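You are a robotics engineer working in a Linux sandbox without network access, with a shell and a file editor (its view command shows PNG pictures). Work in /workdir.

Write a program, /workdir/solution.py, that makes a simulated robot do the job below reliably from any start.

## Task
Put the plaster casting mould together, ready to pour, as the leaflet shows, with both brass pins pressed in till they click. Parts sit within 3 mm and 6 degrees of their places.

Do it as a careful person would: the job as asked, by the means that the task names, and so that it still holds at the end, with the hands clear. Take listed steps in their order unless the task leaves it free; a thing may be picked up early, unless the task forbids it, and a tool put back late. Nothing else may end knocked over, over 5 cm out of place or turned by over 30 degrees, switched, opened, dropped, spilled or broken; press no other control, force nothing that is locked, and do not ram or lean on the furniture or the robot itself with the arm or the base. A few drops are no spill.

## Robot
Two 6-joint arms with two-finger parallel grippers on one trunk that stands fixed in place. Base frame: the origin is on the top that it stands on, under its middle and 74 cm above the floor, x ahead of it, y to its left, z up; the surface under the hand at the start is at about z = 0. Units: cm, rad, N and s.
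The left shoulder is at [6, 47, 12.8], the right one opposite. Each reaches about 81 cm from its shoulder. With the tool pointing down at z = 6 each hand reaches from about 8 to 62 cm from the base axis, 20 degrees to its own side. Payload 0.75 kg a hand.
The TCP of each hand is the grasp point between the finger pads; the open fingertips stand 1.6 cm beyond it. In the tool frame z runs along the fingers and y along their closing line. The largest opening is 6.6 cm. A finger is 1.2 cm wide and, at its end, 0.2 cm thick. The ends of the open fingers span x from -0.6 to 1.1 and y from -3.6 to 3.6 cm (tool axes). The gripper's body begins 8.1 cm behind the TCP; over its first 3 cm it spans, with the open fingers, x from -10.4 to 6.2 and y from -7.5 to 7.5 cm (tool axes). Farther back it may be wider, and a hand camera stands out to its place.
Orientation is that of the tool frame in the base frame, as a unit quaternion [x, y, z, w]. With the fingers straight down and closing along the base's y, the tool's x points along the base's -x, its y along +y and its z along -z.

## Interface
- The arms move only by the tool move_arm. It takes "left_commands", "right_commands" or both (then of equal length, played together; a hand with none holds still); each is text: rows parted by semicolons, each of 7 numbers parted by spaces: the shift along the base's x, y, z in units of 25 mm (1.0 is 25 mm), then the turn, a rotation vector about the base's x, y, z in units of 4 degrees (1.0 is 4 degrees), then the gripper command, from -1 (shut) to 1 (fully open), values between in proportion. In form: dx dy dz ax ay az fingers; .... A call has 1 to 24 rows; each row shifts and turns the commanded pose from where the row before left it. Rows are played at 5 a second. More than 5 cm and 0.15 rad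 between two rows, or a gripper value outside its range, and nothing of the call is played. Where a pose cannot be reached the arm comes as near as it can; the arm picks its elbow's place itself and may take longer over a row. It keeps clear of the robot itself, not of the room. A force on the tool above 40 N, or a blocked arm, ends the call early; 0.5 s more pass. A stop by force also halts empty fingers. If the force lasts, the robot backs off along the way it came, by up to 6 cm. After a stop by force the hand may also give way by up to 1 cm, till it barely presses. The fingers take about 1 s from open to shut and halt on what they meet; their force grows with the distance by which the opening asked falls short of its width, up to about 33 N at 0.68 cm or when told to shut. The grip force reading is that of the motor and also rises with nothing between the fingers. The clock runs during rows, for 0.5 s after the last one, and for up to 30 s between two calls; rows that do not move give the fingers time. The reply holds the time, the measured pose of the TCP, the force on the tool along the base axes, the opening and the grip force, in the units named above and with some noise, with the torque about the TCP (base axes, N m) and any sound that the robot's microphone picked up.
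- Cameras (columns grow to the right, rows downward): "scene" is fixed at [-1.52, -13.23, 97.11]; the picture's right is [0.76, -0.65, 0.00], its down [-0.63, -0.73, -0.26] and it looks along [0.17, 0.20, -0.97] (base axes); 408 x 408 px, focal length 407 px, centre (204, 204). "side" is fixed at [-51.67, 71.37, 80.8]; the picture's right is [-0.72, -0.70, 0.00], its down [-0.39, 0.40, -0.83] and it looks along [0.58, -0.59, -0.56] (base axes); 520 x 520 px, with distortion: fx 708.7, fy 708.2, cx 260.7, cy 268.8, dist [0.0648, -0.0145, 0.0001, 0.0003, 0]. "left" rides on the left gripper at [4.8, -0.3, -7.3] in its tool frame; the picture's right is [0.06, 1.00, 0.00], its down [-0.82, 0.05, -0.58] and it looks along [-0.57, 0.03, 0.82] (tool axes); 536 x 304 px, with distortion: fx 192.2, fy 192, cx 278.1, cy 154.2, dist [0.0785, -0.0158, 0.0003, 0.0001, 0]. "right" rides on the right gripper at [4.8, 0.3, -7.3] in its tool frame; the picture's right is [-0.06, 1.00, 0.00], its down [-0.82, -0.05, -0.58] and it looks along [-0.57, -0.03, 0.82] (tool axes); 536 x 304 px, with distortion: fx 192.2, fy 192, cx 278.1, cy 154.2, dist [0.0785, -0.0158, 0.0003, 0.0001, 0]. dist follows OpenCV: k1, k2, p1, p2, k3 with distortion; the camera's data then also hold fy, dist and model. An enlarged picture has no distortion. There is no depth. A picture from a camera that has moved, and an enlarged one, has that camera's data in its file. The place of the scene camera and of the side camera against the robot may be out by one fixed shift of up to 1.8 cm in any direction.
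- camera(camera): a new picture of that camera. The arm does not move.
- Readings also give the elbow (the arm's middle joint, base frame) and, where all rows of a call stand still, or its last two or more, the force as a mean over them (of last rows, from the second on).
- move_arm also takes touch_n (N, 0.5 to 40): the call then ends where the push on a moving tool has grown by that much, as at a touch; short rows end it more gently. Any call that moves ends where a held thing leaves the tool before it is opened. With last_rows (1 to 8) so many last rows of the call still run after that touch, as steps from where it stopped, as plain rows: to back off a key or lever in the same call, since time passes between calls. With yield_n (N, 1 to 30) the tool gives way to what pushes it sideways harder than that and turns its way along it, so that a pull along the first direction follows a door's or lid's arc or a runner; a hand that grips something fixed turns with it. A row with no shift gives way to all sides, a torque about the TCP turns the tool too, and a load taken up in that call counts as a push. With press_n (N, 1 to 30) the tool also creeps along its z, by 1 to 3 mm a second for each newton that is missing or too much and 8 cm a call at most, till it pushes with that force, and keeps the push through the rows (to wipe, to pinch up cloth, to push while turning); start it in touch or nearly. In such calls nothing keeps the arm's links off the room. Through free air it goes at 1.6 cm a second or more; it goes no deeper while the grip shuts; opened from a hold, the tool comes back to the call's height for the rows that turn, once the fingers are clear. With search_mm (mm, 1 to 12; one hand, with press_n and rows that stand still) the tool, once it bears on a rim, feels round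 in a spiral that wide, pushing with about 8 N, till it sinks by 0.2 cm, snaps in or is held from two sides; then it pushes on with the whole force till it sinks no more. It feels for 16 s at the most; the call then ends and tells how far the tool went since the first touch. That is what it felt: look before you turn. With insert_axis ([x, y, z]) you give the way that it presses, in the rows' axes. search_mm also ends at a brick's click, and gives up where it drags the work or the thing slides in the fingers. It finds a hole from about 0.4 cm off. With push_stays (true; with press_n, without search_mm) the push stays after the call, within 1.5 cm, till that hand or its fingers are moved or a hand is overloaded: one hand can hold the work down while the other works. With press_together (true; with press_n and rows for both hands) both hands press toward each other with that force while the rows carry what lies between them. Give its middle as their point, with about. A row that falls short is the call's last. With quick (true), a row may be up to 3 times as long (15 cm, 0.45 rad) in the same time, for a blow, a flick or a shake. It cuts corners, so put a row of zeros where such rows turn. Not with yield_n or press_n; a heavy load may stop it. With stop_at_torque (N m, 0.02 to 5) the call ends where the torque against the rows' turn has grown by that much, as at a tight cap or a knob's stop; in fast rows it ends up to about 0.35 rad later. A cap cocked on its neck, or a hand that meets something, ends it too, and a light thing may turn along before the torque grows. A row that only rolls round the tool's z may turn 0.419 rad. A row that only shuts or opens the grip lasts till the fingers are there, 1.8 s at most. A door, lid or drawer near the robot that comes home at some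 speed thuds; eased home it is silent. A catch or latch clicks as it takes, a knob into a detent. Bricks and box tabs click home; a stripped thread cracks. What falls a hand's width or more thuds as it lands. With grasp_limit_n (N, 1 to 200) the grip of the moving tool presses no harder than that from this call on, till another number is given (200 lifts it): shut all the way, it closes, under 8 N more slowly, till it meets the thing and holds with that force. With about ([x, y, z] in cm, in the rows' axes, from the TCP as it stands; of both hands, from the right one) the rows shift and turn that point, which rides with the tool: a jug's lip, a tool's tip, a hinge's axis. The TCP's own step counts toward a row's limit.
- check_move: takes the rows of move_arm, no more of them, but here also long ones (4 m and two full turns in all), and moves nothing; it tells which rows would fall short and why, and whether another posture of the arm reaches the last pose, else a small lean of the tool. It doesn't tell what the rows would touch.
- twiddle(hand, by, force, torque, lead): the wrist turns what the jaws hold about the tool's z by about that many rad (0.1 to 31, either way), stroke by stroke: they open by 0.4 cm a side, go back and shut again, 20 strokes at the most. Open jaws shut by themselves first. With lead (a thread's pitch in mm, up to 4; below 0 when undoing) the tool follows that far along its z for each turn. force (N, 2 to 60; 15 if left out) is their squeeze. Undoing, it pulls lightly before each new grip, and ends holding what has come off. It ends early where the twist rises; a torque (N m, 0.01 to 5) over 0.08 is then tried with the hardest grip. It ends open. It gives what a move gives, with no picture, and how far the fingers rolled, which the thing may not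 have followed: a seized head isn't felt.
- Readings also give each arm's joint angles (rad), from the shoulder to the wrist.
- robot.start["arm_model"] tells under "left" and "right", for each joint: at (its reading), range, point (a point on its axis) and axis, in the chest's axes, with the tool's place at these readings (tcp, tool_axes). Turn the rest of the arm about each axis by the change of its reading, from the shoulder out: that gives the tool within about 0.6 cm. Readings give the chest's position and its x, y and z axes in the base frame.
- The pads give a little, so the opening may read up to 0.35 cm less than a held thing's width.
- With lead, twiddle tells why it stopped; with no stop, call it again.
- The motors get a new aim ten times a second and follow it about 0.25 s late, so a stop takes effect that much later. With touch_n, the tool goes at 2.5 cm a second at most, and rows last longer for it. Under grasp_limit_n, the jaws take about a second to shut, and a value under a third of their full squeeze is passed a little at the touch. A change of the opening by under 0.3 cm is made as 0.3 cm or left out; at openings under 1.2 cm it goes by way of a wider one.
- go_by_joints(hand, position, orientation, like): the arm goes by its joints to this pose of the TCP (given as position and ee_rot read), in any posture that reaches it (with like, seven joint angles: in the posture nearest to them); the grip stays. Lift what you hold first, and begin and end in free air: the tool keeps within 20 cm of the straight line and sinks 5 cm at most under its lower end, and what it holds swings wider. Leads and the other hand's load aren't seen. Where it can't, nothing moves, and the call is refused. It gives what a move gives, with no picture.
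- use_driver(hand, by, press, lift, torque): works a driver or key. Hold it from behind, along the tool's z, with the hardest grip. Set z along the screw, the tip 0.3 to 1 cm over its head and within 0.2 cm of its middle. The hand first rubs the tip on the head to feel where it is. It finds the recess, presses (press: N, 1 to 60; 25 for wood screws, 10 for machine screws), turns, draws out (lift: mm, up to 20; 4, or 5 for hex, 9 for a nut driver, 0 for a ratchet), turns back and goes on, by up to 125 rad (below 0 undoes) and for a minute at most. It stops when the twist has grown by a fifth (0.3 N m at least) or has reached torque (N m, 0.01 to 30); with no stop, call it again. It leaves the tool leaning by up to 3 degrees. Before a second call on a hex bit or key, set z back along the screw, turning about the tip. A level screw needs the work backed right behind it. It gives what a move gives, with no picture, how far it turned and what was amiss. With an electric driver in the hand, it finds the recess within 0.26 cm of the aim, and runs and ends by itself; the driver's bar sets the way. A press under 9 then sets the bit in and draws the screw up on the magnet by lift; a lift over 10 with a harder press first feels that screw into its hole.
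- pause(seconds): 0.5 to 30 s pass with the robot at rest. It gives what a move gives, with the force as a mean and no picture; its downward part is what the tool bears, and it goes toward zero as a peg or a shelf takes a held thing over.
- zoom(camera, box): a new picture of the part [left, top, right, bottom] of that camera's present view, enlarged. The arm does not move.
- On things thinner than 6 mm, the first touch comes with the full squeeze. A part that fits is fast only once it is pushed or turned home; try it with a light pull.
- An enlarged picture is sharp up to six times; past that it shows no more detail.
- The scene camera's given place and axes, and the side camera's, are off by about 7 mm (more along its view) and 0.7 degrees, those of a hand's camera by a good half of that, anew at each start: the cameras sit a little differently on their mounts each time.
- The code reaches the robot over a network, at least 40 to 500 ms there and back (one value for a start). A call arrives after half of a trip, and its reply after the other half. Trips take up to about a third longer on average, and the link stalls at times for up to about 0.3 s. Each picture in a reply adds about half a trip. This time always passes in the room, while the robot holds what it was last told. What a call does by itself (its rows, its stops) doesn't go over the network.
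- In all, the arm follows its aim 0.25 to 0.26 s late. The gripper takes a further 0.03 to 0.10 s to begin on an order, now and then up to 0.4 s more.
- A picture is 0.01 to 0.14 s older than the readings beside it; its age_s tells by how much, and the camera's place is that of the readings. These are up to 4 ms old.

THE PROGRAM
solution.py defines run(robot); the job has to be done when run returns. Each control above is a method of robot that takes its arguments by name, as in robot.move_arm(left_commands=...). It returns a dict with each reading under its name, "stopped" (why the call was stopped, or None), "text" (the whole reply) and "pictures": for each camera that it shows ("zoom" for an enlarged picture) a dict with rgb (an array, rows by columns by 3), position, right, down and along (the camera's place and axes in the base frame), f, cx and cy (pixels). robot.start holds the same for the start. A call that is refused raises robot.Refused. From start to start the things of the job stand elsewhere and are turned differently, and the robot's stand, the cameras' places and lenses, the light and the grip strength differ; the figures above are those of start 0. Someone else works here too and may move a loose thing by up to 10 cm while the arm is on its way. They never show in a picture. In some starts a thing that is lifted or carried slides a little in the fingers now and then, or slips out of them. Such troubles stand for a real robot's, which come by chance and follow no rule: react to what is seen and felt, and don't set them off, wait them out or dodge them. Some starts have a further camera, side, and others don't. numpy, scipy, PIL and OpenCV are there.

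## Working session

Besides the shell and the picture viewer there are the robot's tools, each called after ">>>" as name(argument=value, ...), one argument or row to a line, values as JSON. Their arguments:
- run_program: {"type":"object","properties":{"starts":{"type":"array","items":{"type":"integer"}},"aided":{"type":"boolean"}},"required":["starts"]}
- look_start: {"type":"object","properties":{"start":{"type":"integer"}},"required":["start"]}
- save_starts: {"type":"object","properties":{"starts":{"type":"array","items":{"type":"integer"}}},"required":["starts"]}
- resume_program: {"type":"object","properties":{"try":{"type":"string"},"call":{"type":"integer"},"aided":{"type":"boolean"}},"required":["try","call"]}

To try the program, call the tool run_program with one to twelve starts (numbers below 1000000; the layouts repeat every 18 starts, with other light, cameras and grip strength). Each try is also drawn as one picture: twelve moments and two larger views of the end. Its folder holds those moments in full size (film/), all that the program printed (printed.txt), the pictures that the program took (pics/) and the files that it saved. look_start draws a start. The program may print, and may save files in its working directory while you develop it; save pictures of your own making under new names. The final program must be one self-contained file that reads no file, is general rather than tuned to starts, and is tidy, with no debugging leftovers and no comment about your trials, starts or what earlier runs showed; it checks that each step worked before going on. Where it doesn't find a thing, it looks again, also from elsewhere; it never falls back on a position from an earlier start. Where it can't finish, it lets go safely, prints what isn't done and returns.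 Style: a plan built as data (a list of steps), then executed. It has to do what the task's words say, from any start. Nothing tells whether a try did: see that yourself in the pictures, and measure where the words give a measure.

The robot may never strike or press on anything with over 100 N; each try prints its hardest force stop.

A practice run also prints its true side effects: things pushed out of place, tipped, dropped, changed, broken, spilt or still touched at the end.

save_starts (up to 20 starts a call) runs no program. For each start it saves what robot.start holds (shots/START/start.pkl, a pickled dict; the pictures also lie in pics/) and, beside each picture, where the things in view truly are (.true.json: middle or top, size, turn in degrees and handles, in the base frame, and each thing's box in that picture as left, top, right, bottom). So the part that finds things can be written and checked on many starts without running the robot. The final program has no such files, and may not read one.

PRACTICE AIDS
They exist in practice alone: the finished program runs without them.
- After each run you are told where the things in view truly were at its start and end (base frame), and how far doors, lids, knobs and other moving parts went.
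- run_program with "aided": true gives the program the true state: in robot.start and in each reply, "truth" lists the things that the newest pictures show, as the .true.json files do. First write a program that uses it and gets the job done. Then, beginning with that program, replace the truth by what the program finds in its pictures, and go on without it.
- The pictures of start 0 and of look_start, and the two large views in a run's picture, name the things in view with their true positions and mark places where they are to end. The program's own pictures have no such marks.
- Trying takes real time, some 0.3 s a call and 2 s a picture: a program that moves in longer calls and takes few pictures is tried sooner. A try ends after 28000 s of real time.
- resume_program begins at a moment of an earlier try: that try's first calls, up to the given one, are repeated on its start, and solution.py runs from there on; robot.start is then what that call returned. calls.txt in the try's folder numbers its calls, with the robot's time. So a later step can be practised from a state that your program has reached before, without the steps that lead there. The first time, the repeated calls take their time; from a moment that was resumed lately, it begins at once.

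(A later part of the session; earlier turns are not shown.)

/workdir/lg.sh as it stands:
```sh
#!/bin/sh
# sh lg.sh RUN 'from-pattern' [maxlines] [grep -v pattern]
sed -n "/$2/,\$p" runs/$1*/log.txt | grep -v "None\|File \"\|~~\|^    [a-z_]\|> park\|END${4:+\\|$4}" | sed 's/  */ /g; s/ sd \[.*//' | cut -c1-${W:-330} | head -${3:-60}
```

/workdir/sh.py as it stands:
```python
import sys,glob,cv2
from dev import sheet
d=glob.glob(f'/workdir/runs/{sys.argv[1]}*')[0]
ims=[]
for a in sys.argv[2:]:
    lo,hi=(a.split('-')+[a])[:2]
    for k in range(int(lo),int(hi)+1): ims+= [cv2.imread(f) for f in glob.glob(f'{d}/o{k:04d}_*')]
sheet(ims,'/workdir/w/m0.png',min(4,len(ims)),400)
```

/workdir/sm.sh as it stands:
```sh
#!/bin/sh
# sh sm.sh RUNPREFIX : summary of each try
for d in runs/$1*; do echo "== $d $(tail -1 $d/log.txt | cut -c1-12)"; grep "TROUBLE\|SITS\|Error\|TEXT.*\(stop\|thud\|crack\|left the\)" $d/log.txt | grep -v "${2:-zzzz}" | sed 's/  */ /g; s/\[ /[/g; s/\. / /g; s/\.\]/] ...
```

>>> run_program(
  starts=[0,1,2,6,7,8],
  aided=true,
)

```text
start 0: the program ran to its end; ended at 1295 s after 812 calls; force stops 0; side effects: none; picture: runs/018_start0/film.png
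truly, at the start (base frame, cm): mould foot middle [15.0, -2.5, 2.6], turned -90.0 degrees; mould half middle [2.0, -26.5, 5.7], turned 174.0 degrees; seam clamp middle [24.5, 30.1, 3.2], turned 95.0 degrees; mould half middle [8.8, 26.5, 6.3], turned 166.0 degrees; seam clamp middle [29.7, 31.4, 3.2], turned -23.0 degrees; plaster collar middle [31.4, -20.7, 2.8], turned 38.0 degrees; slip funnel middle [33.7, -13.1, 1.8], turned 148.0 degrees; locating pin middle [20.8, -15.5, 1.8], turned 113.0 degrees; locating pin middle [25.1, -14.4, 1.8], turned -145.0 degrees; mould leaflet middle [49.2, 3.8, 13.3], turned -85.0 degrees; mould ware board middle [19.0, -2.5, 1.9], turned -90.0 degrees; blue towel middle [37.7, 44.1, 1.9], its own corners [[43.4, 52.3, 0.1], [48.4, 37.6, 0.2], [38.8, 36.6, 2.9], [26.3, 48.1, 0.1]], 25% lying open
truly, at the end (base frame, cm): mould foot middle [15.0, -2.5, 2.6], turned -90.0 degrees; mould half middle [15.0, -6.0, 9.1], turned -90.0 degrees; seam clamp middle [20.1, -2.5, 7.8], turned 90.0 degrees; mould half middle [15.0, 1.1, 9.1], turned 90.0 degrees; seam clamp middle [9.8, -2.4, 7.8], turned 90.0 degrees; plaster collar middle [15.0, -2.4, 15.1], turned -114.0 degrees; slip funnel middle [14.9, -2.3, 17.1], turned -57.0 degrees; locating pin middle [15.0, 2.9, 4.6], turned -30.0 degrees; locating pin middle [15.0, -7.9, 4.6], turned 148.0 degrees; teal t-shirt middle [31.8, -51.5, 3.5], its own corners (two of the hem, then the upper outer ends) [[23.8, -50.9, 0.2], [31.7, -48.9, 0.1], [33.6, -61.3, 0.1], [25.8, -44.1, 0.3]], the middle of its top edge [41.1, -56.7, 0.2], 18% lying open; blue towel middle [37.7, 44.1, 1.9], its own corners [[43.4, 52.3, 0.1], [48.4, 37.6, 0.2], [38.8, 36.6, 2.9], [26.3, 48.1, 0.1]],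 25% lying open; folded teal t-shirt middle [15.5, -76.8, 3.1], turned -89.0 degrees; folded teal t-shirt middle [16.4, -76.3, 1.0], turned -91.0 degrees
Looking afresh, since the right hand does not see the foot
Looking afresh, since the pin is not where it was thought to be
Looking afresh, since the second half cannot be put in as it is held
The mould is together and ready to pour.
cpu 63

start 1: the program ran to its end; ended at 220 s after 139 calls; force stops 0; side effects: none; picture: runs/018_start1/film.png
truly, at the start (base frame, cm): mould foot middle [15.0, -2.5, 2.6], turned -90.0 degrees; mould half middle [3.4, -26.1, 5.8], turned -134.0 degrees; seam clamp middle [2.8, 24.1, 1.6], turned 26.0 degrees; mould half middle [5.4, 15.9, 6.3], turned -65.0 degrees; seam clamp middle [24.2, 21.6, 3.2], turned -9.0 degrees; plaster collar middle [26.1, -18.8, 2.8], turned -171.0 degrees; slip funnel middle [29.2, -26.2, 3.6], turned -174.0 degrees; locating pin middle [24.8, 3.2, 1.8], turned -95.0 degrees; locating pin middle [31.4, -18.1, 1.8], turned 111.0 degrees; mould leaflet middle [45.2, -7.2, 13.3], turned -91.0 degrees; mould ware board middle [19.0, -2.5, 1.9], turned -90.0 degrees; teal t-shirt middle [31.8, -51.5, 3.5], its own corners (two of the hem, then the upper outer ends) [[23.8, -50.9, 0.2], [31.7, -48.9, 0.1], [33.6, -61.3, 0.1], [25.8, -44.1, 0.3]], the middle of its top edge [41.1, -56.7, 0.2], 18% lying open; blue towel middle [37.7, 44.1, 1.9], its own corners [[43.4, 52.3, 0.1], [48.4, 37.6, 0.2], [38.8, 36.6, 2.9], [26.3, 48.1, 0.1]], 25% lying open
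truly, at the end (base frame, cm): mould foot middle [15.0, -2.5, 2.6], turned -90.0 degrees; mould half middle [3.4, -26.1, 5.8], turned -134.0 degrees; seam clamp middle [2.8, 24.1, 1.6], turned 26.0 degrees; mould half middle [5.4, 15.9, 6.3], turned -65.0 degrees; seam clamp middle [24.2, 21.6, 3.2], turned -9.0 degrees; plaster collar middle [26.1, -18.8, 2.8], turned -171.0 degrees; slip funnel middle [29.2, -26.2, 3.6], turned -174.0 degrees; locating pin middle [24.8, 3.2, 1.8], turned -95.0 degrees; locating pin middle [31.4, -18.1, 1.8], turned 111.0 degrees; teal t-shirt middle [31.8, -51.5, 3.5], its own corners (two of the hem, then the upper outer ends) [[23.8, -50.9, 0.2], [31.7, -48.9, 0.1], [33.6, -61.3, 0.1], [25.8, -44.1, 0.3]], the middle of its top edge [41.1, -56.7, 0.2], 18% lying open; blue towel middle [37.7, 44.1, 1.9], its own corners [[43.4, 52.3, 0.1], [48.4, 37.6, 0.2], [38.8, 36.6, 2.9], [26.3, 48.1, 0.1]], 25% lying open; folded teal t-shirt middle [15.5, -76.8, 3.1], turned -89.0 degrees; folded teal t-shirt middle [16.4, -76.3, 1.0], turned -91.0 degrees
Looking afresh, since the left hand does not see the foot
Looking afresh, since the left hand does not see the foot
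Looking afresh, since the left hand does not see the foot
Looking afresh, since the left hand does not see the foot
Looking afresh, since the left hand does not see the foot
Looking afresh, since the left hand does not see the foot
Giving up: the left hand does not see the foot
Not done: first pin, second pin, first half, second half, first clamp, second clamp, collar, funnel
cpu 38

start 2: the program ran to its end; ended at 1163 s after 808 calls; force stops 0; side effects: none; picture: runs/018_start2/film.png
truly, at the start (base frame, cm): mould foot middle [15.0, -2.5, 2.6], turned -90.0 degrees; mould half middle [4.6, -23.0, 6.1], turned 37.0 degrees; seam clamp middle [28.9, 28.7, 3.2], turned -174.0 degrees; mould half middle [3.9, 21.7, 6.0], turned -87.0 degrees; seam clamp middle [20.2, 27.2, 3.2], turned -130.0 degrees; plaster collar middle [30.6, -25.8, 2.8], turned 13.0 degrees; slip funnel middle [18.5, -22.0, 3.6], turned 67.0 degrees; locating pin middle [28.7, -14.1, 1.8], turned 101.0 degrees; locating pin middle [26.1, -6.0, 1.8], turned -128.0 degrees; mould leaflet middle [49.3, 9.6, 13.3], turned -90.0 degrees; mould ware board middle [19.0, -2.5, 1.9], turned -90.0 degrees; blue towel middle [37.7, 44.1, 1.9], its own corners [[43.4, 52.3, 0.1], [48.4, 37.6, 0.2], [38.8, 36.6, 2.9], [26.3, 48.1, 0.1]], 25% lying open
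truly, at the end (base frame, cm): mould foot middle [15.1, -2.4, 2.6], turned -90.0 degrees; mould half middle [15.0, 1.1, 9.1], turned 90.0 degrees; seam clamp middle [20.1, -2.4, 7.8], turned -90.0 degrees; mould half middle [15.0, -5.9, 9.1], turned -90.0 degrees; seam clamp middle [10.0, -2.5, 7.8], turned 90.0 degrees; plaster collar middle [15.0, -2.5, 15.1], turned 0.0 degrees; slip funnel middle [15.0, -2.4, 17.1], turned 53.0 degrees; locating pin middle [15.1, -7.9, 4.6], turned 45.0 degrees; locating pin middle [15.1, 2.9, 4.6], turned 59.0 degrees; teal t-shirt middle [31.8, -51.5, 3.5], its own corners (two of the hem, then the upper outer ends) [[23.8, -50.9, 0.2], [31.7, -48.9, 0.1], [33.6, -61.3, 0.1], [25.8, -44.2, 0.3]], the middle of its top edge [41.1, -56.7, 0.2], 18% lying open; blue towel middle [37.7, 44.1, 1.9], its own corners [[43.4, 52.3, 0.1], [48.4, 37.6, 0.2], [38.8, 36.6, 2.9], [26.3, 48.1, 0.1]], 25% lying open; folded teal t-shirt middle [15.5, -76.8, 3.1], turned -89.0 degrees; folded teal t-shirt middle [16.3, -76.3, 1.0], turned -91.0 degrees
Looking afresh, since no way was found to bring the second pin
Looking afresh, since the left arm was stopped: stopped in row 7 (left hand): the held thing left the tool; the commanded pose is now the measured one
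Looking afresh, since the first half cannot be put in as it is held
Looking afresh, since the left arm was stopped: stopped in row 9 (left hand): the held thing left the tool; the commanded pose is now the measured one
The mould is together and ready to pour.
cpu 79

start 6: the program ran to its end; ended at 355 s after 199 calls; force stops 0; side effects: none; picture: runs/018_start6/film.png
truly, at the start (base frame, cm): mould foot middle [55.5, -7.8, 2.6], turned 90.0 degrees; mould half middle [61.3, 8.2, 6.3], turned -128.0 degrees; seam clamp middle [41.6, -26.2, 3.2], turned -166.0 degrees; mould half middle [61.0, -32.7, 6.3], turned -152.0 degrees; seam clamp middle [39.9, -47.0, 0.9], turned -25.0 degrees; plaster collar middle [46.2, 10.2, 2.8], turned 0.0 degrees; slip funnel middle [39.3, -14.1, 3.6], turned 19.0 degrees; locating pin middle [35.4, -14.0, 0.6], turned 63.0 degrees; locating pin middle [43.9, 16.3, 1.8], turned 39.0 degrees; folded teal t-shirt middle [54.6, 66.8, 3.1], turned 91.0 degrees; folded teal t-shirt middle [53.7, 66.3, 1.0], turned 89.0 degrees; teal t-shirt middle [38.2, 41.5, 3.5], its own corners (two of the hem, then the upper outer ends) [[46.2, 40.9, 0.2], [38.3, 38.9, 0.1], [36.4, 51.3, 0.1], [44.2, 34.1, 0.3]], the middle of its top edge [28.9, 46.7, 0.2], 18% lying open; mould leaflet middle [22.6, -2.5, 13.3], turned 91.0 degrees; blue towel middle [32.3, -54.2, 1.9], its own corners [[26.6, -62.3, 0.1], [21.6, -47.6, 0.2], [31.1, -46.7, 2.8], [43.7, -58.5, 0.1]], 26% lying open; mould ware board middle [51.5, -7.8, 1.9], turned 90.0 degrees
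truly, at the end (base frame, cm): mould foot middle [55.4, -7.8, 2.6], turned 90.0 degrees; mould half middle [61.3, 8.2, 6.3], turned -128.0 degrees; seam clamp middle [41.6, -26.2, 3.2], turned -166.0 degrees; mould half middle [61.0, -32.7, 6.3], turned -152.0 degrees; seam clamp middle [39.9, -47.0, 0.9], turned -25.0 degrees; plaster collar middle [46.2, 10.2, 2.8], turned 0.0 degrees; slip funnel middle [39.3, -14.1, 3.6], turned 19.0 degrees; locating pin middle [35.4, -14.0, 0.6], turned 63.0 degrees; locating pin middle [55.4, -2.4, 4.6], turned 180.0 degrees; blue towel middle [32.3, -54.2, 1.9], its own corners [[26.6, -62.3, 0.1], [21.6, -47.6, 0.2], [31.1, -46.7, 2.8], [43.7, -58.5, 0.1]], 26% lying open; folded teal t-shirt middle [54.6, 66.8, 3.1], turned 91.0 degrees; teal t-shirt middle [38.2, 41.5, 3.5], its own corners (two of the hem, then the upper outer ends) [[46.2, 40.9, 0.2], [38.3, 38.9, 0.1], [36.4, 51.3, 0.1], [44.2, 34.1, 0.3]], the middle of its top edge [28.9, 46.7, 0.2], 18% lying open; folded teal t-shirt middle [53.7, 66.3, 1.0], turned 89.0 degrees
Looking afresh, since no way was found to bring the second pin
Looking afresh, since no way was found to bring the second pin
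Looking afresh, since no way was found to bring the second pin
Looking afresh, since no way was found to bring the second pin
Looking afresh, since no way was found to bring the second pin
Looking afresh, since no way was found to bring the second pin
Giving up: no way was found to bring the second pin
Not done: second pin, first half, second half, first clamp, second clamp, collar, funnel
cpu 47

start 7: the program ran to its end; ended at 558 s after 346 calls; force stops 0; side effects: none; picture: runs/018_start7/film.png
truly, at the start (base frame, cm): mould foot middle [55.8, -6.4, 2.6], turned 89.0 degrees; mould half middle [69.2, 11.7, 5.6], turned -59.0 degrees; seam clamp middle [52.8, -22.8, 3.2], turned -52.0 degrees; mould half middle [63.7, -30.4, 6.3], turned -88.0 degrees; seam clamp middle [39.7, -44.5, 1.6], turned -84.0 degrees; plaster collar middle [52.8, 7.6, 2.8], turned 3.0 degrees; slip funnel middle [41.4, 9.0, 3.6], turned -98.0 degrees; locating pin middle [46.7, -11.7, 1.8], turned -23.0 degrees; locating pin middle [42.2, -13.2, 3.4], turned 89.0 degrees; mould leaflet middle [24.5, -1.0, 13.3], turned 83.0 degrees; mould ware board middle [51.8, -6.3, 1.9], turned 89.0 degrees; blue towel middle [32.2, -54.1, 1.9], its own corners [[26.6, -62.3, 0.1], [21.6, -47.6, 0.2], [31.2, -46.6, 2.9], [43.7, -58.1, 0.1]], 25% lying open; teal t-shirt middle [38.2, 41.5, 3.5], its own corners (two of the hem, then the upper outer ends) [[46.2, 40.9, 0.2], [38.3, 38.9, 0.1], [36.4, 51.3, 0.1], [44.2, 34.1, 0.3]], the middle of its top edge [28.9, 46.7, 0.2], 18% lying open
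truly, at the end (base frame, cm): mould foot middle [55.8, -6.4, 2.6], turned 89.0 degrees; mould half middle [69.2, 11.7, 5.6], turned -59.0 degrees; seam clamp middle [52.8, -22.8, 3.2], turned -52.0 degrees; mould half middle [55.9, -2.8, 9.1], turned 89.0 degrees; seam clamp middle [39.7, -44.5, 1.6], turned -84.0 degrees; plaster collar middle [52.8, 7.6, 2.8], turned 3.0 degrees; slip funnel middle [41.3, 9.0, 3.6], turned -98.0 degrees; locating pin middle [55.7, -11.8, 4.6], turned 163.0 degrees; locating pin middle [55.8, -1.0, 4.6], turned 4.0 degrees; blue towel middle [32.2, -54.1, 1.9], its own corners [[26.6, -62.3, 0.1], [21.6, -47.6, 0.2], [31.2, -46.6, 2.9], [43.7, -58.1, 0.1]], 25% lying open; folded teal t-shirt middle [54.6, 66.8, 3.1], turned 91.0 degrees; teal t-shirt middle [38.2, 41.5, 3.5], its own corners (two of the hem, then the upper outer ends) [[46.2, 40.9, 0.2], [38.3, 38.9, 0.1], [36.4, 51.3, 0.1], [44.2, 34.1, 0.3]], the middle of its top edge [28.9, 46.7, 0.2], 18% lying open; folded teal t-shirt middle [53.7, 66.3, 1.0], turned 89.0 degrees
Looking afresh, since no way was found to bring the second half
Looking afresh, since no way was found to bring the second half
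Looking afresh, since no way was found to bring the second half
Looking afresh, since no way was found to bring the second half
Looking afresh, since no way was found to bring the second half
Looking afresh, since no way was found to bring the second half
Giving up: no way was found to bring the second half
Not done: second half, first clamp, second clamp, collar, funnel
cpu 41

start 8: the program ran to its end; ended at 1463 s after 897 calls; force stops 0; side effects: mould clamp1 is still touched; picture: runs/018_start8/film.png
truly, at the start (base frame, cm): mould foot middle [15.0, -2.5, 2.6], turned -90.0 degrees; mould half middle [6.2, -18.1, 6.3], turned -128.0 degrees; seam clamp middle [20.6, 14.6, 3.2], turned 41.0 degrees; mould half middle [7.3, 25.9, 6.3], turned 50.0 degrees; seam clamp middle [26.6, 32.8, 2.0], turned -175.0 degrees; plaster collar middle [21.3, -23.5, 2.8], turned 73.0 degrees; slip funnel middle [29.1, -6.4, 3.6], turned 114.0 degrees; locating pin middle [20.4, -14.2, 1.8], turned 143.0 degrees; locating pin middle [25.1, 0.1, 1.8], turned -148.0 degrees; mould leaflet middle [46.8, -6.2, 13.3], turned -96.0 degrees; mould ware board middle [19.0, -2.5, 1.9], turned -90.0 degrees; blue towel middle [37.7, 44.1, 1.9], its own corners [[43.4, 52.3, 0.1], [48.4, 37.6, 0.2], [38.8, 36.6, 2.9], [26.3, 48.1, 0.1]], 25% lying open
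truly, at the end (base frame, cm): mould foot middle [15.0, -2.6, 2.6], turned -90.0 degrees; mould half middle [15.1, -6.1, 9.1], turned -90.0 degrees; seam clamp middle [9.5, -2.7, 7.8], turned -89.0 degrees; mould half middle [15.0, 0.9, 9.1], turned 90.0 degrees; seam clamp middle [4.9, -3.8, 2.9], turned -130.0 degrees; plaster collar middle [21.3, -23.5, 2.8], turned 73.0 degrees; slip funnel middle [26.2, -6.6, 3.6], turned 114.0 degrees; locating pin middle [15.0, -8.0, 4.6], turned -47.0 degrees; locating pin middle [15.0, 2.8, 4.6], turned 76.0 degrees; teal t-shirt middle [31.8, -51.5, 3.5], its own corners (two of the hem, then the upper outer ends) [[23.8, -50.9, 0.2], [31.7, -48.9, 0.1], [33.6, -61.3, 0.1], [25.8, -44.2, 0.3]], the middle of its top edge [41.1, -56.7, 0.2], 18% lying open; blue towel middle [37.7, 44.1, 1.9], its own corners [[43.4, 52.3, 0.1], [48.4, 37.6, 0.2], [38.8, 36.6, 2.9], [26.3, 48.1, 0.1]], 25% lying open
Looking afresh, since the first pin does not go in
Looking afresh, since the funnel has been moved
Looking afresh, since the clamp is not where it was thought to be
Looking afresh, since the first clamp cannot be put in as it is held
Looking afresh, since the left arm cannot go straight there
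Giving up: the first clamp cannot be made to sit right
Not done: first clamp, second clamp, collar, funnel
cpu 70
```

```bash
cd /workdir && sh sm.sh 018 "no way was\|does not see" && sh lg.sh 018_start1 '> calibrate' 22 'identify'
```

```text
== runs/018_start0  812 1293.1 
63 TROUBLE the pin is not where it was thought to be
126 first pin [0.1 0.4 6.5] 0.7deg TRUE [-0 1 6] t180
154 first pin [0.3 0 -0.2] 0.0deg TRUE [-0 1 -0] t179
213 second pin [-0.9 -0 5.6] 1.0deg TRUE [-1 -1 6] t2
238 second pin [-0.4 -0.4 0.1] 0.1deg TRUE [-1 -1 0] t1
349 first half [1.2 -0.5 -0.4] 0.2deg TRUE [0 -0 -0] t0
407 TROUBLE the second half cannot be put in as it is held
537 second half [-0 -0.4 -0 ] 0.4deg TRUE [-1 -1 0] t0
585 first clamp [0.6 -0.2 -0.6] 0.5deg TRUE [-0 -1 0] t0
651 second clamp [1.6 -1.9 -0.4] 0.5deg TRUE [2 -2 1] t0
713 second clamp [0.1 0.5 -1.2] 0.1deg TRUE [0 1 1] t0
753 collar [1.7 0.2 -0.3] 0.1deg TRUE [1 0 -1] t0
803 funnel [1.6 1.3 0.4] 0.9deg TRUE [3 1 -0] t0
== runs/018_start1  139  220.2 
== runs/018_start2  808 1161.6 
135 first pin [0.5 0.4 6.4] 0.5deg TRUE [0 0 6] t1
157 first pin [0.3 -0.6 0.2] 0.3deg TRUE [0 0 -0] t2
222 second pin [-0 0.7 10.5] 0.8deg TRUE [0 1 11] t178
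245 second pin [-0.1 0.1 0.1] 0.1deg TRUE [0 -0 0] t180
300 TEXT stopped in row 7 (left hand): the held thing left the tool; the commanded pose is now the measured on
300 TROUBLE the left arm was stopped: stopped in row 7 (left hand): the held thing left the tool; the commande
334 TROUBLE the first half cannot be put in as it is held
424 first half [-0.8 0.6 0.2] 0.1deg TRUE [-1 1 -0] t0
517 second half [-0.3 1 0 ] 0.1deg TRUE [0 1 0] t0
534 TEXT stopped in row 9 (left hand): the held thing left the tool; the commanded pose is now the measured on
534 TROUBLE the left arm was stopped: stopped in row 9 (left hand): the held thing left the tool; the commande
596 first clamp [-0.6 -1.3 -0 ] 0.2deg TRUE [-1 -1 1] t0
696 second clamp [-0.1 1.6 -0.1] 0.3deg TRUE [0 2 0] t0
748 collar [-0.5 -0.1 0 ] 0.2deg TRUE [-1 -0 -0] t0
796 funnel [-0.4 0.9 1 ] 0.7deg TRUE [0 1 -0] t0
== runs/018_start6  199  328.2 
129 first pin [-0 -0.2 5.7] 0.7deg TRUE [-0 -1 6] t1
154 first pin [0.4 -0 0.1] 0.1deg TRUE [-0 0 0] t1
== runs/018_start7  346  543.3 
115 first pin [0.8 -0.3 5 ] 0.5deg TRUE [1 -0 6] t1
137 first pin [0.2 -0 0.2] 0.1deg TRUE [0 1 -0] t0
187 second pin [0.2 -0 10.8] 0.6deg TRUE [0 0 11] t1
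219 second pin [0.2 0.4 0.3] 0.1deg TRUE [0 0 0] t1
314 first half [0.5 -0.5 -0.2] 0.1deg TRUE [1 -1 -0] t0
== runs/018_start8  897 1463.0 
213 TROUBLE the first pin does not go in
297 first pin [0.1 -0.4 5.4] 0.9deg TRUE [0 -1 5] t179
319 first pin [-0 -0.2 -0 ] 0.1deg TRUE [0 -0 -0] t179
380 second pin [0.1 0 7 ] 0.7deg TRUE [1 -0 7] t179
400 second pin [-0 0.1 0.1] 0.1deg TRUE [0 -0 0] t180
454 first half [-0.6 0.3 0 ] 0.3deg TRUE [0 0 -0] t0
598 second half [0.3 -0.5 -0.1] 0.1deg TRUE [0 -0 0] t0
666 first clamp [-0.4 7.9 -0.1] 0.9deg TRUE [-0 8 1] t0
672 TROUBLE the funnel has been moved
685 TROUBLE the clamp is not where it was thought to be
714 TROUBLE the first clamp cannot be put in as it is held
824 TROUBLE the left arm cannot go straight there
894 first clamp [-0.6 3.2 0.4] 1.1deg TRUE [-1 3 1] t0
 17 12.4 > calibrate left
 17 12.4 > travel left P([19.9 8.3 19.3] z[-0.17 -0.3 -0.94] x[ 0.47 0.81 -0.34])
 19 51.4 jaws 6.60 -> 6.59
 20 51.4 o11 fingers 0.82 w6.59 [-3.3 -1.5 -7.8] offsets [0. 0. 0. 0. 0. 0.]
 20 51.4 o12 left foot True q0.62 seen0.90 d5 mm [ 8.1 1.4 -5.7] deg [-0.8 -4.1 -2.3]
 20 51.4 > travel left P([21.5 -0. 15.3] z[-0.34 0. -0.94] x[ 0.94 -0. -0.34])
 22 57.1 jaws 3.50 -> 3.49
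 23 57.1 o13 fingers 0.90 w3.49 [ 0.1 0.1 -0.1] offsets [-4. -3. -3. 48. 39. 44.]
 23 57.1 TROUBLE the left hand does not see the foot
 23 57.1 > take_stock
 23 57.1 > get_clear right
 23 57.1 > get_clear left
 23 57.1 > survey
 35 66.4 o15 scene foot True q0.74 seen1.00 d0 mm [-0.1 -0.1 0.7] deg [ 0. -0. 0.]
 35 66.4 o16 scene funnel True q0.85 seen1.00 d0 mm [ 0.2 -0. -0.4] deg [ 0.1 0.3 -0.1]
 35 66.4 o17 scene half True q0.72 seen1.00 d0 mm [-0.1 0. 0.2] deg [-0. 0. 0.]
 35 66.4 o18 scene half True q0.63 seen1.00 d0 mm [-0. -0.1 0.3] deg [ 0. -0. -0.]
 35 66.4 o19 scene collar True q0.83 seen1.00 d0 mm [0. 0. 0.1] deg [-0.1 -0. -0. ]
 35 66.4 o20 scene clamp True q0.79 seen1.00 d0 mm [ 0.2 0.2 -0. ] deg [ 0.1 -0.1 -0.1]
 35 66.4 o21 scene clamp True q0.77 seen1.00 d0 mm [ 0. 0. -0.1] deg [-0.1 -0.1 -0.1]
 35 66.4 o22 scene pin True q0.71 seen0.89 d0 mm [-0.2 0.2 0.3] deg [ 0.2 -0.4 0. ]
 35 66.4 o23 scene pin True q0.66 seen1.00 d0 mm [ 0.3 0.1 -0. ] deg [ 0.3 -0.3 -0.1]
```

```bash
cd /workdir && grep "left foot\|right foot" runs/018_start1/log.txt | head -5 | sed 's/  */ /g'; grep -B8 -m1 "does not see" runs/018_start0/log.txt | sed 's/  */ /g' | cut -c1-150;  python3 sh.py 018_start1 11-14; cp w/m0.png w/a.png; python3 sh.py 018_start0 $(grep -B6 -m1 "does not see" runs/018_start0/log.txt | grep -o " o[0-9]* " | tr -d 'o ' | tail -4 | tr '\n' ' '); python3 -c "
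import cv2,numpy as np
a,b=cv2.imread('w/a.png'),cv2.imread('w/m0.png'); W=max(a.shape[1],b.shape[1]); cv2.imwrite('w/m0.png',np.vstack([np.pad(x,((0,0),(0,W-x.shape[1]),(0,0))) for x in (a,b)]))"
```

```text
 20 51.4 o12 left foot True q0.62 seen0.90 d5 mm [ 8.1 1.4 -5.7] deg [-0.8 -4.1 -2.3] sd [0.6 0.9 1.6]
 23 57.1 o14 left foot None q0.37 seen0.90 d2 mm [ 0.4 0.4 -0.7] deg [0.3 1.1 0.1] sd [0.8 1. 1.5]
 39 77.0 o25 left foot True q0.60 seen0.98 d1 mm [ 0. 0.7 -1.3] deg [-0.2 -0.1 0. ] sd [0.5 0.8 1.3]
 42 82.6 o27 left foot None q0.40 seen0.89 d3 mm [0.3 0.3 0.7] deg [0.2 1. 0. ] sd [0.8 0.9 1.5]
 58 102.5 o38 left foot True q0.58 seen1.00 d1 mm [-0.7 -0.2 -0.7] deg [-0.3 0.4 -0.1] sd [0.5 0.7 1.2]
 27 72.5 > travel right P([ 20.6 -11.7 19.3] z[-0.17 0.3 -0.94] x[ 0.47 -0.81 -0.34])
 31 89.0 jaws 6.60 -> 6.6
 32 89.0 o27 fingers 0.85 w6.60 [ 4.3 -1.1 1.5] offsets [0. 0. 0. 0. 0. 0.]
 32 89.0 o28 right foot True q0.78 seen0.28 d7 mm [ 13.3 -5.6 -17. ] deg [-1.8 -3.1 0.5] sd [0.4 0.6 1.2]
 32 89.0 > travel right P([23.6 -2.3 16.3] z[-0.34 0. -0.94] x[ 0.94 -0. -0.34])
 34 95.1 jaws 3.50 -> 3.5
 35 95.1 o29 fingers 0.94 w3.50 [ 0.3 -0.1 0.2] offsets [-13. -18. -8. 60. 29. -0.]
 35 95.1 o30 right foot None q0.34 seen0.90 d3 mm [-0.7 1.4 0.7] deg [ 0.1 -0.3 -0.5] sd [0.5 0.5 0.9]
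 35 95.1 TROUBLE the right hand does not see the foot
```

View /workdir/w/m0.png

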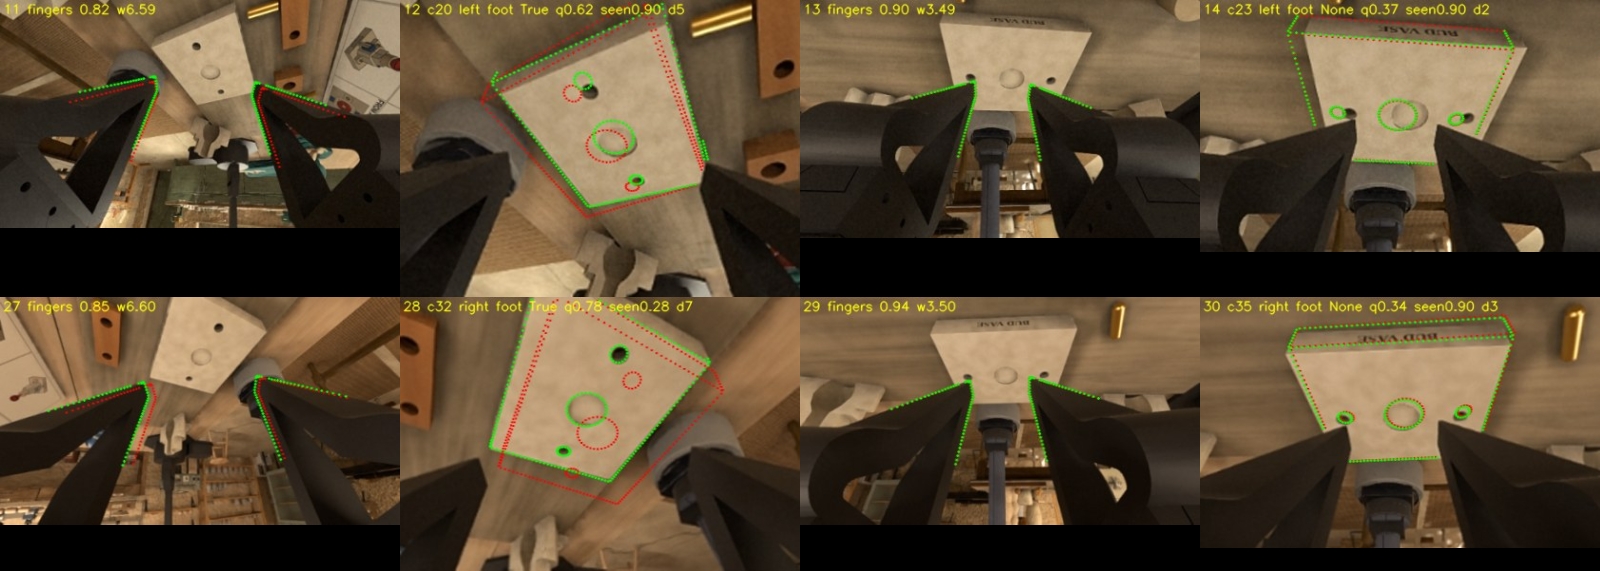

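```bash
cd /workdir && awk '$1>=598 && $1<=830' runs/018_start8/log.txt | grep -v "None\|identify\|jaws\|fingers\|foot True\|half True\|pin True\|collar True\|funnel True\|settle\|get_clear" | sed 's/  */ /g; s/ sd \[.*//; s/\[ /[/g' | cut -c1-200 | head -70
```

```text
 598 993.8 SITS second half [0.3 -0.5 -0.1] 0.1deg TRUE [0. -0. 0.] t0 footerr [5. -3. -0.]
 598 993.8 > advance first clamp
 598 993.8 > pick T(clamp@[27.2 32.4 2. ] cost 3.4 left lean 30 w3.1 )
 598 993.8 > travel left P([27.6 28.9 8.8] z[-0.05 0.51 -0.86] x[-0.09 0.86 0.51])
 603 1011.2 o229 left clamp True q0.86 seen1.00 d1 mm [0.2 -0.4 -0.5] deg [0.8 0.1 -0.5]
 606 1015.5 o230 left clamp True q0.93 seen1.00 d1 mm [-0.3 0.1 -0.3] deg [0.4 -0. -0.3]
 612 1023.9 push 1.29 lim 4 -> 1.24 -0,1,-1.6|-0,-0,2 -0,2,-4.5|0,-1,2 -0,3,-7.0|0,-1,2 1,5,-9.0|-0,-1,2 0,5,-11.4|0,-1,2
 615 1028.1 o231 left clamp True q0.93 seen1.00 d0 mm [0.3 0.2 -0.3] deg [-0. 0.2 0.4]
 615 1028.1 > put left G([10.28 -2.94 5.73])
 615 1028.1 > travel left P([11. -2.9 15.2] z[-0.5 0.01 -0.87] x[-0.87 0. 0.5 ])
 617 1034.1 o232 left clamp True q0.91 seen1.00 d0 mm [0.2 -0.1 -0.1] deg [0.2 0.3 -0. ]
 618 1034.1 o238 scene clamp True q0.82 seen0.97 d1 mm [0.9 0. -0.3] deg [-0.4 -2.5 -0.2]
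 623 1039.8 o241 left clamp True q0.86 seen1.00 d0 mm [0. -0. -0.1] deg [0. 0. 0.]
 626 1043.0 o244 left clamp True q0.89 seen1.00 d0 mm [0.1 -0. 0.1] deg [0.1 0.1 -0.2]
 631 1050.8 push 1.18 lim 5 -> 0.65 -0,1,-5.1|0,-2,1 -1,0,-6.4|1,-3,5 -2,0,-6.5|0,-3,7 -2,0,-6.5|-1,1,9 -2,-1,-6.6|0,-2,-1
 634 1054.0 o247 left clamp True q0.88 seen1.00 d0 mm [0. -0. -0.] deg [0. 0.1 -0. ]
 636 1056.0 o250 left clamp True q0.88 seen1.00 d0 mm [-0.1 -0. -0.1] deg [0. 0. 0.]
 651 1076.3 push 1.27 lim 5 -> 0.81 0,-1,-3.5|-0,1,0 1,-2,-5.9|0,-0,2 -0,-2,-6.9|0,-2,4 -1,-2,-7.3|1,-4,7 -2,-2,-8.0|1,-4,10 -2,-1,-8.1|1,-5,12 -2,-1,-8.0|-1,3,-2
 659 1087.4 push 0.47 lim 10 -> 0.37 -0,-1,-0.7|1,-1,4 -0,-1,-0.8|0,-0,4 -1,-1,-0.9|-1,2,9 -3,-0,-2.8|-1,1,11 -4,-0,-3.5|-0,-4,14 -4,-0,-3.6|-0,-3,13 -4,-0,-3.7|-2,0,15 -4,0,-3.8|-1,1,-2
 659 1087.4 > let_go left foot@[15.5 -2.9 2.6]
 662 1093.5 > inspect left clamp@[9.7 -3. 10.2]
 664 1095.5 o253 left funnel False q0.28 seen0.52 d0 mm [-0. -0.2 -0. ] deg [-0.1 -0. -0. ]
 664 1095.5 o256 left clamp True q0.80 seen0.97 d9 mm [-7.8 -0.2 -0.2] deg [1.1 -5.5 0.2]
 665 1095.5 o258 scene clamp True q0.85 seen0.95 d3 mm [-0.9 -0.5 0.9] deg [-1.4 4.9 0.2]
 666 1095.5 SITS first clamp [-0.4 7.9 -0.1] 0.9deg TRUE [-0. 8. 1.] t0 footerr [5. -3. -0.]
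 666 1095.5 > advance first clamp
 666 1095.5 > advance first clamp
 666 1095.5 > pick T(clamp@[9.5 -3. 7.7] cost 12.1 right lean 23 w3.1 )
 666 1095.5 > travel right P([12.2 -3. 14.4] z[-0.38 -0. -0.92] x[-0.92 -0.01 0.38])
 671 1113.5 o261 right clamp True q0.87 seen0.97 d1 mm [-0.2 0.4 -0. ] deg [-0.1 1. 0.2]
 671 1113.5 o262 right funnel False q0.24 seen0.57 d0 mm [-0. -0. -0.] deg [-0. 0. 0.]
 672 1113.5 o265 side funnel False q0.14 seen1.00 d0 mm [-0.1 0.1 0.1] deg [-0. 0.1 0. ]
 672 1113.5 TROUBLE the funnel has been moved
 672 1113.5 > take_stock
 673 1117.0 > survey
 680 1124.0 o267 scene funnel False q0.23 seen1.00 d0 mm [0. 0. 0.] deg [0. -0. 0.]
 680 1124.0 o271 scene clamp True q0.78 seen0.92 d0 mm [0. -0. -0.1] deg [-0.1 -0.2 -0.1]
 680 1124.0 o272 scene clamp True q0.78 seen1.00 d0 mm [-0.1 -0.1 -0.1] deg [-0.1 -0. -0. ]
 680 1124.0 > forget funnel@[29.6 -6.8 3.6]
 680 1124.0 adopt funnel@[27. -7.2 2.9] tilt 3
 680 1124.0 > advance first clamp
 680 1124.0 > pick T(clamp@[9.5 -3. 7.7] cost 16.9 right lean 25 w3.1 )
 680 1124.0 > travel right P([11.9 -2.9 15.1] z[-0.42 -0.01 -0.91] x[0.91 0.01 -0.42])
 684 1137.2 o275 scene clamp True q0.85 seen0.90 d0 mm [0.3 -0.2 0.1] deg [0.2 0.1 -0. ]
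 685 1137.2 o275 side clamp True q0.61 seen0.11 d0 mm [-0.1 0.1 0.4] deg [0. 0. 0.]
 685 1137.2 > forget clamp@[9.5 -3. 7.7]
 685 1137.2 o276 right clamp True q0.66 seen0.49 d0 mm [0.6 0.1 0.5] deg [0.5 0.2 0. ]
 685 1137.2 adopt clamp@[-1. -3.5 1.4] tilt 93
 685 1137.2 TROUBLE the clamp is not where it was thought to be
 685 1137.2 > take_stock
 686 1145.2 > survey
 693 1153.9 o281 scene clamp True q0.79 seen1.00 d0 mm [-0.1 -0.1 -0.1] deg [-0. -0. -0.]
 693 1153.9 > advance first clamp
 693 1153.9 > pick T(clamp@[21.2 14.2 3.2] cost 4.1 left lean 25 w3.1 )
 693 1153.9 > travel left P([23.1 11.9 10.3] z[-0.27 0.33 -0.9 ] x[-0.58 0.7 0.43])
 695 1161.6 o284 left clamp True q0.92 seen1.00 d0 mm [-0.3 -0.1 -0.2] deg [0.3 0.1 0.5]
 699 1167.2 o285 left clamp True q0.91 seen1.00 d0 mm [0. 0.1 -0.4] deg [-0.1 0. 0.1]
 711 1183.4 push 1.19 lim 4 -> 0.88 -1,-1,0.3|3,-6,-2 -2,1,0.1|2,-3,-1 -2,1,-0.6|2,-3,-0 -3,2,-2.0|3,-5,-1 -3,3,-3.0|3,-5,-1 -4,3,-4.1|3,-5,-0 -4,4,-5.0|3,-5,-1 -4,4,-5.8|3,-4,-0 -4,4,-6.5|3,-4,-0 -5,
 714 1187.7 o286 left clamp True q0.96 seen1.00 d1 mm [-1. -0.4 -0.4] deg [0. 0.1 0.1]
 714 1187.7 > put left G([10.31 -2.92 5.73])
 714 1187.7 TROUBLE the first clamp cannot be put in as it is held
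 714 1187.7 > take_stock
 714 1187.7 > set_down left 360 poses 144 poses
 714 1187.7 > travel left P([22.6 23.2 10.2] z[0. 0.41 -0.91] x[0.01 0.91 0.41])
 726 1206.8 push 3.00 lim 4 -> 1.77 1,0,-3.0|-0,-1,1 0,1,-6.1|-0,-1,1 -0,1,-8.3|-0,-1,1 0,1,-10.3|-0,-1,2 0,1,-13.4|-0,-0,1 0,1,-16.5|-0,-1,2 0,1,-17.6|-0,-1,6 0,1,-17.7|-1,-2,10 0,1,-17.7|0,-3,15 -0,
 729 1212.7 > survey
 735 1217.9 o291 scene clamp True q0.86 seen1.00 d0 mm [0.8 -0.5 0. ] deg [0.3 0.1 0.1]
 735 1217.9 > advance first clamp
 735 1217.9 > pick T(clamp@[22.7 24.2 3.2] cost 4.0 left lean 30 w3.1 )
 735 1217.9 > travel left P([22.7 27.1 10.4] z[0. -0.49 -0.87] x[-0.01 0.87 -0.49])
```

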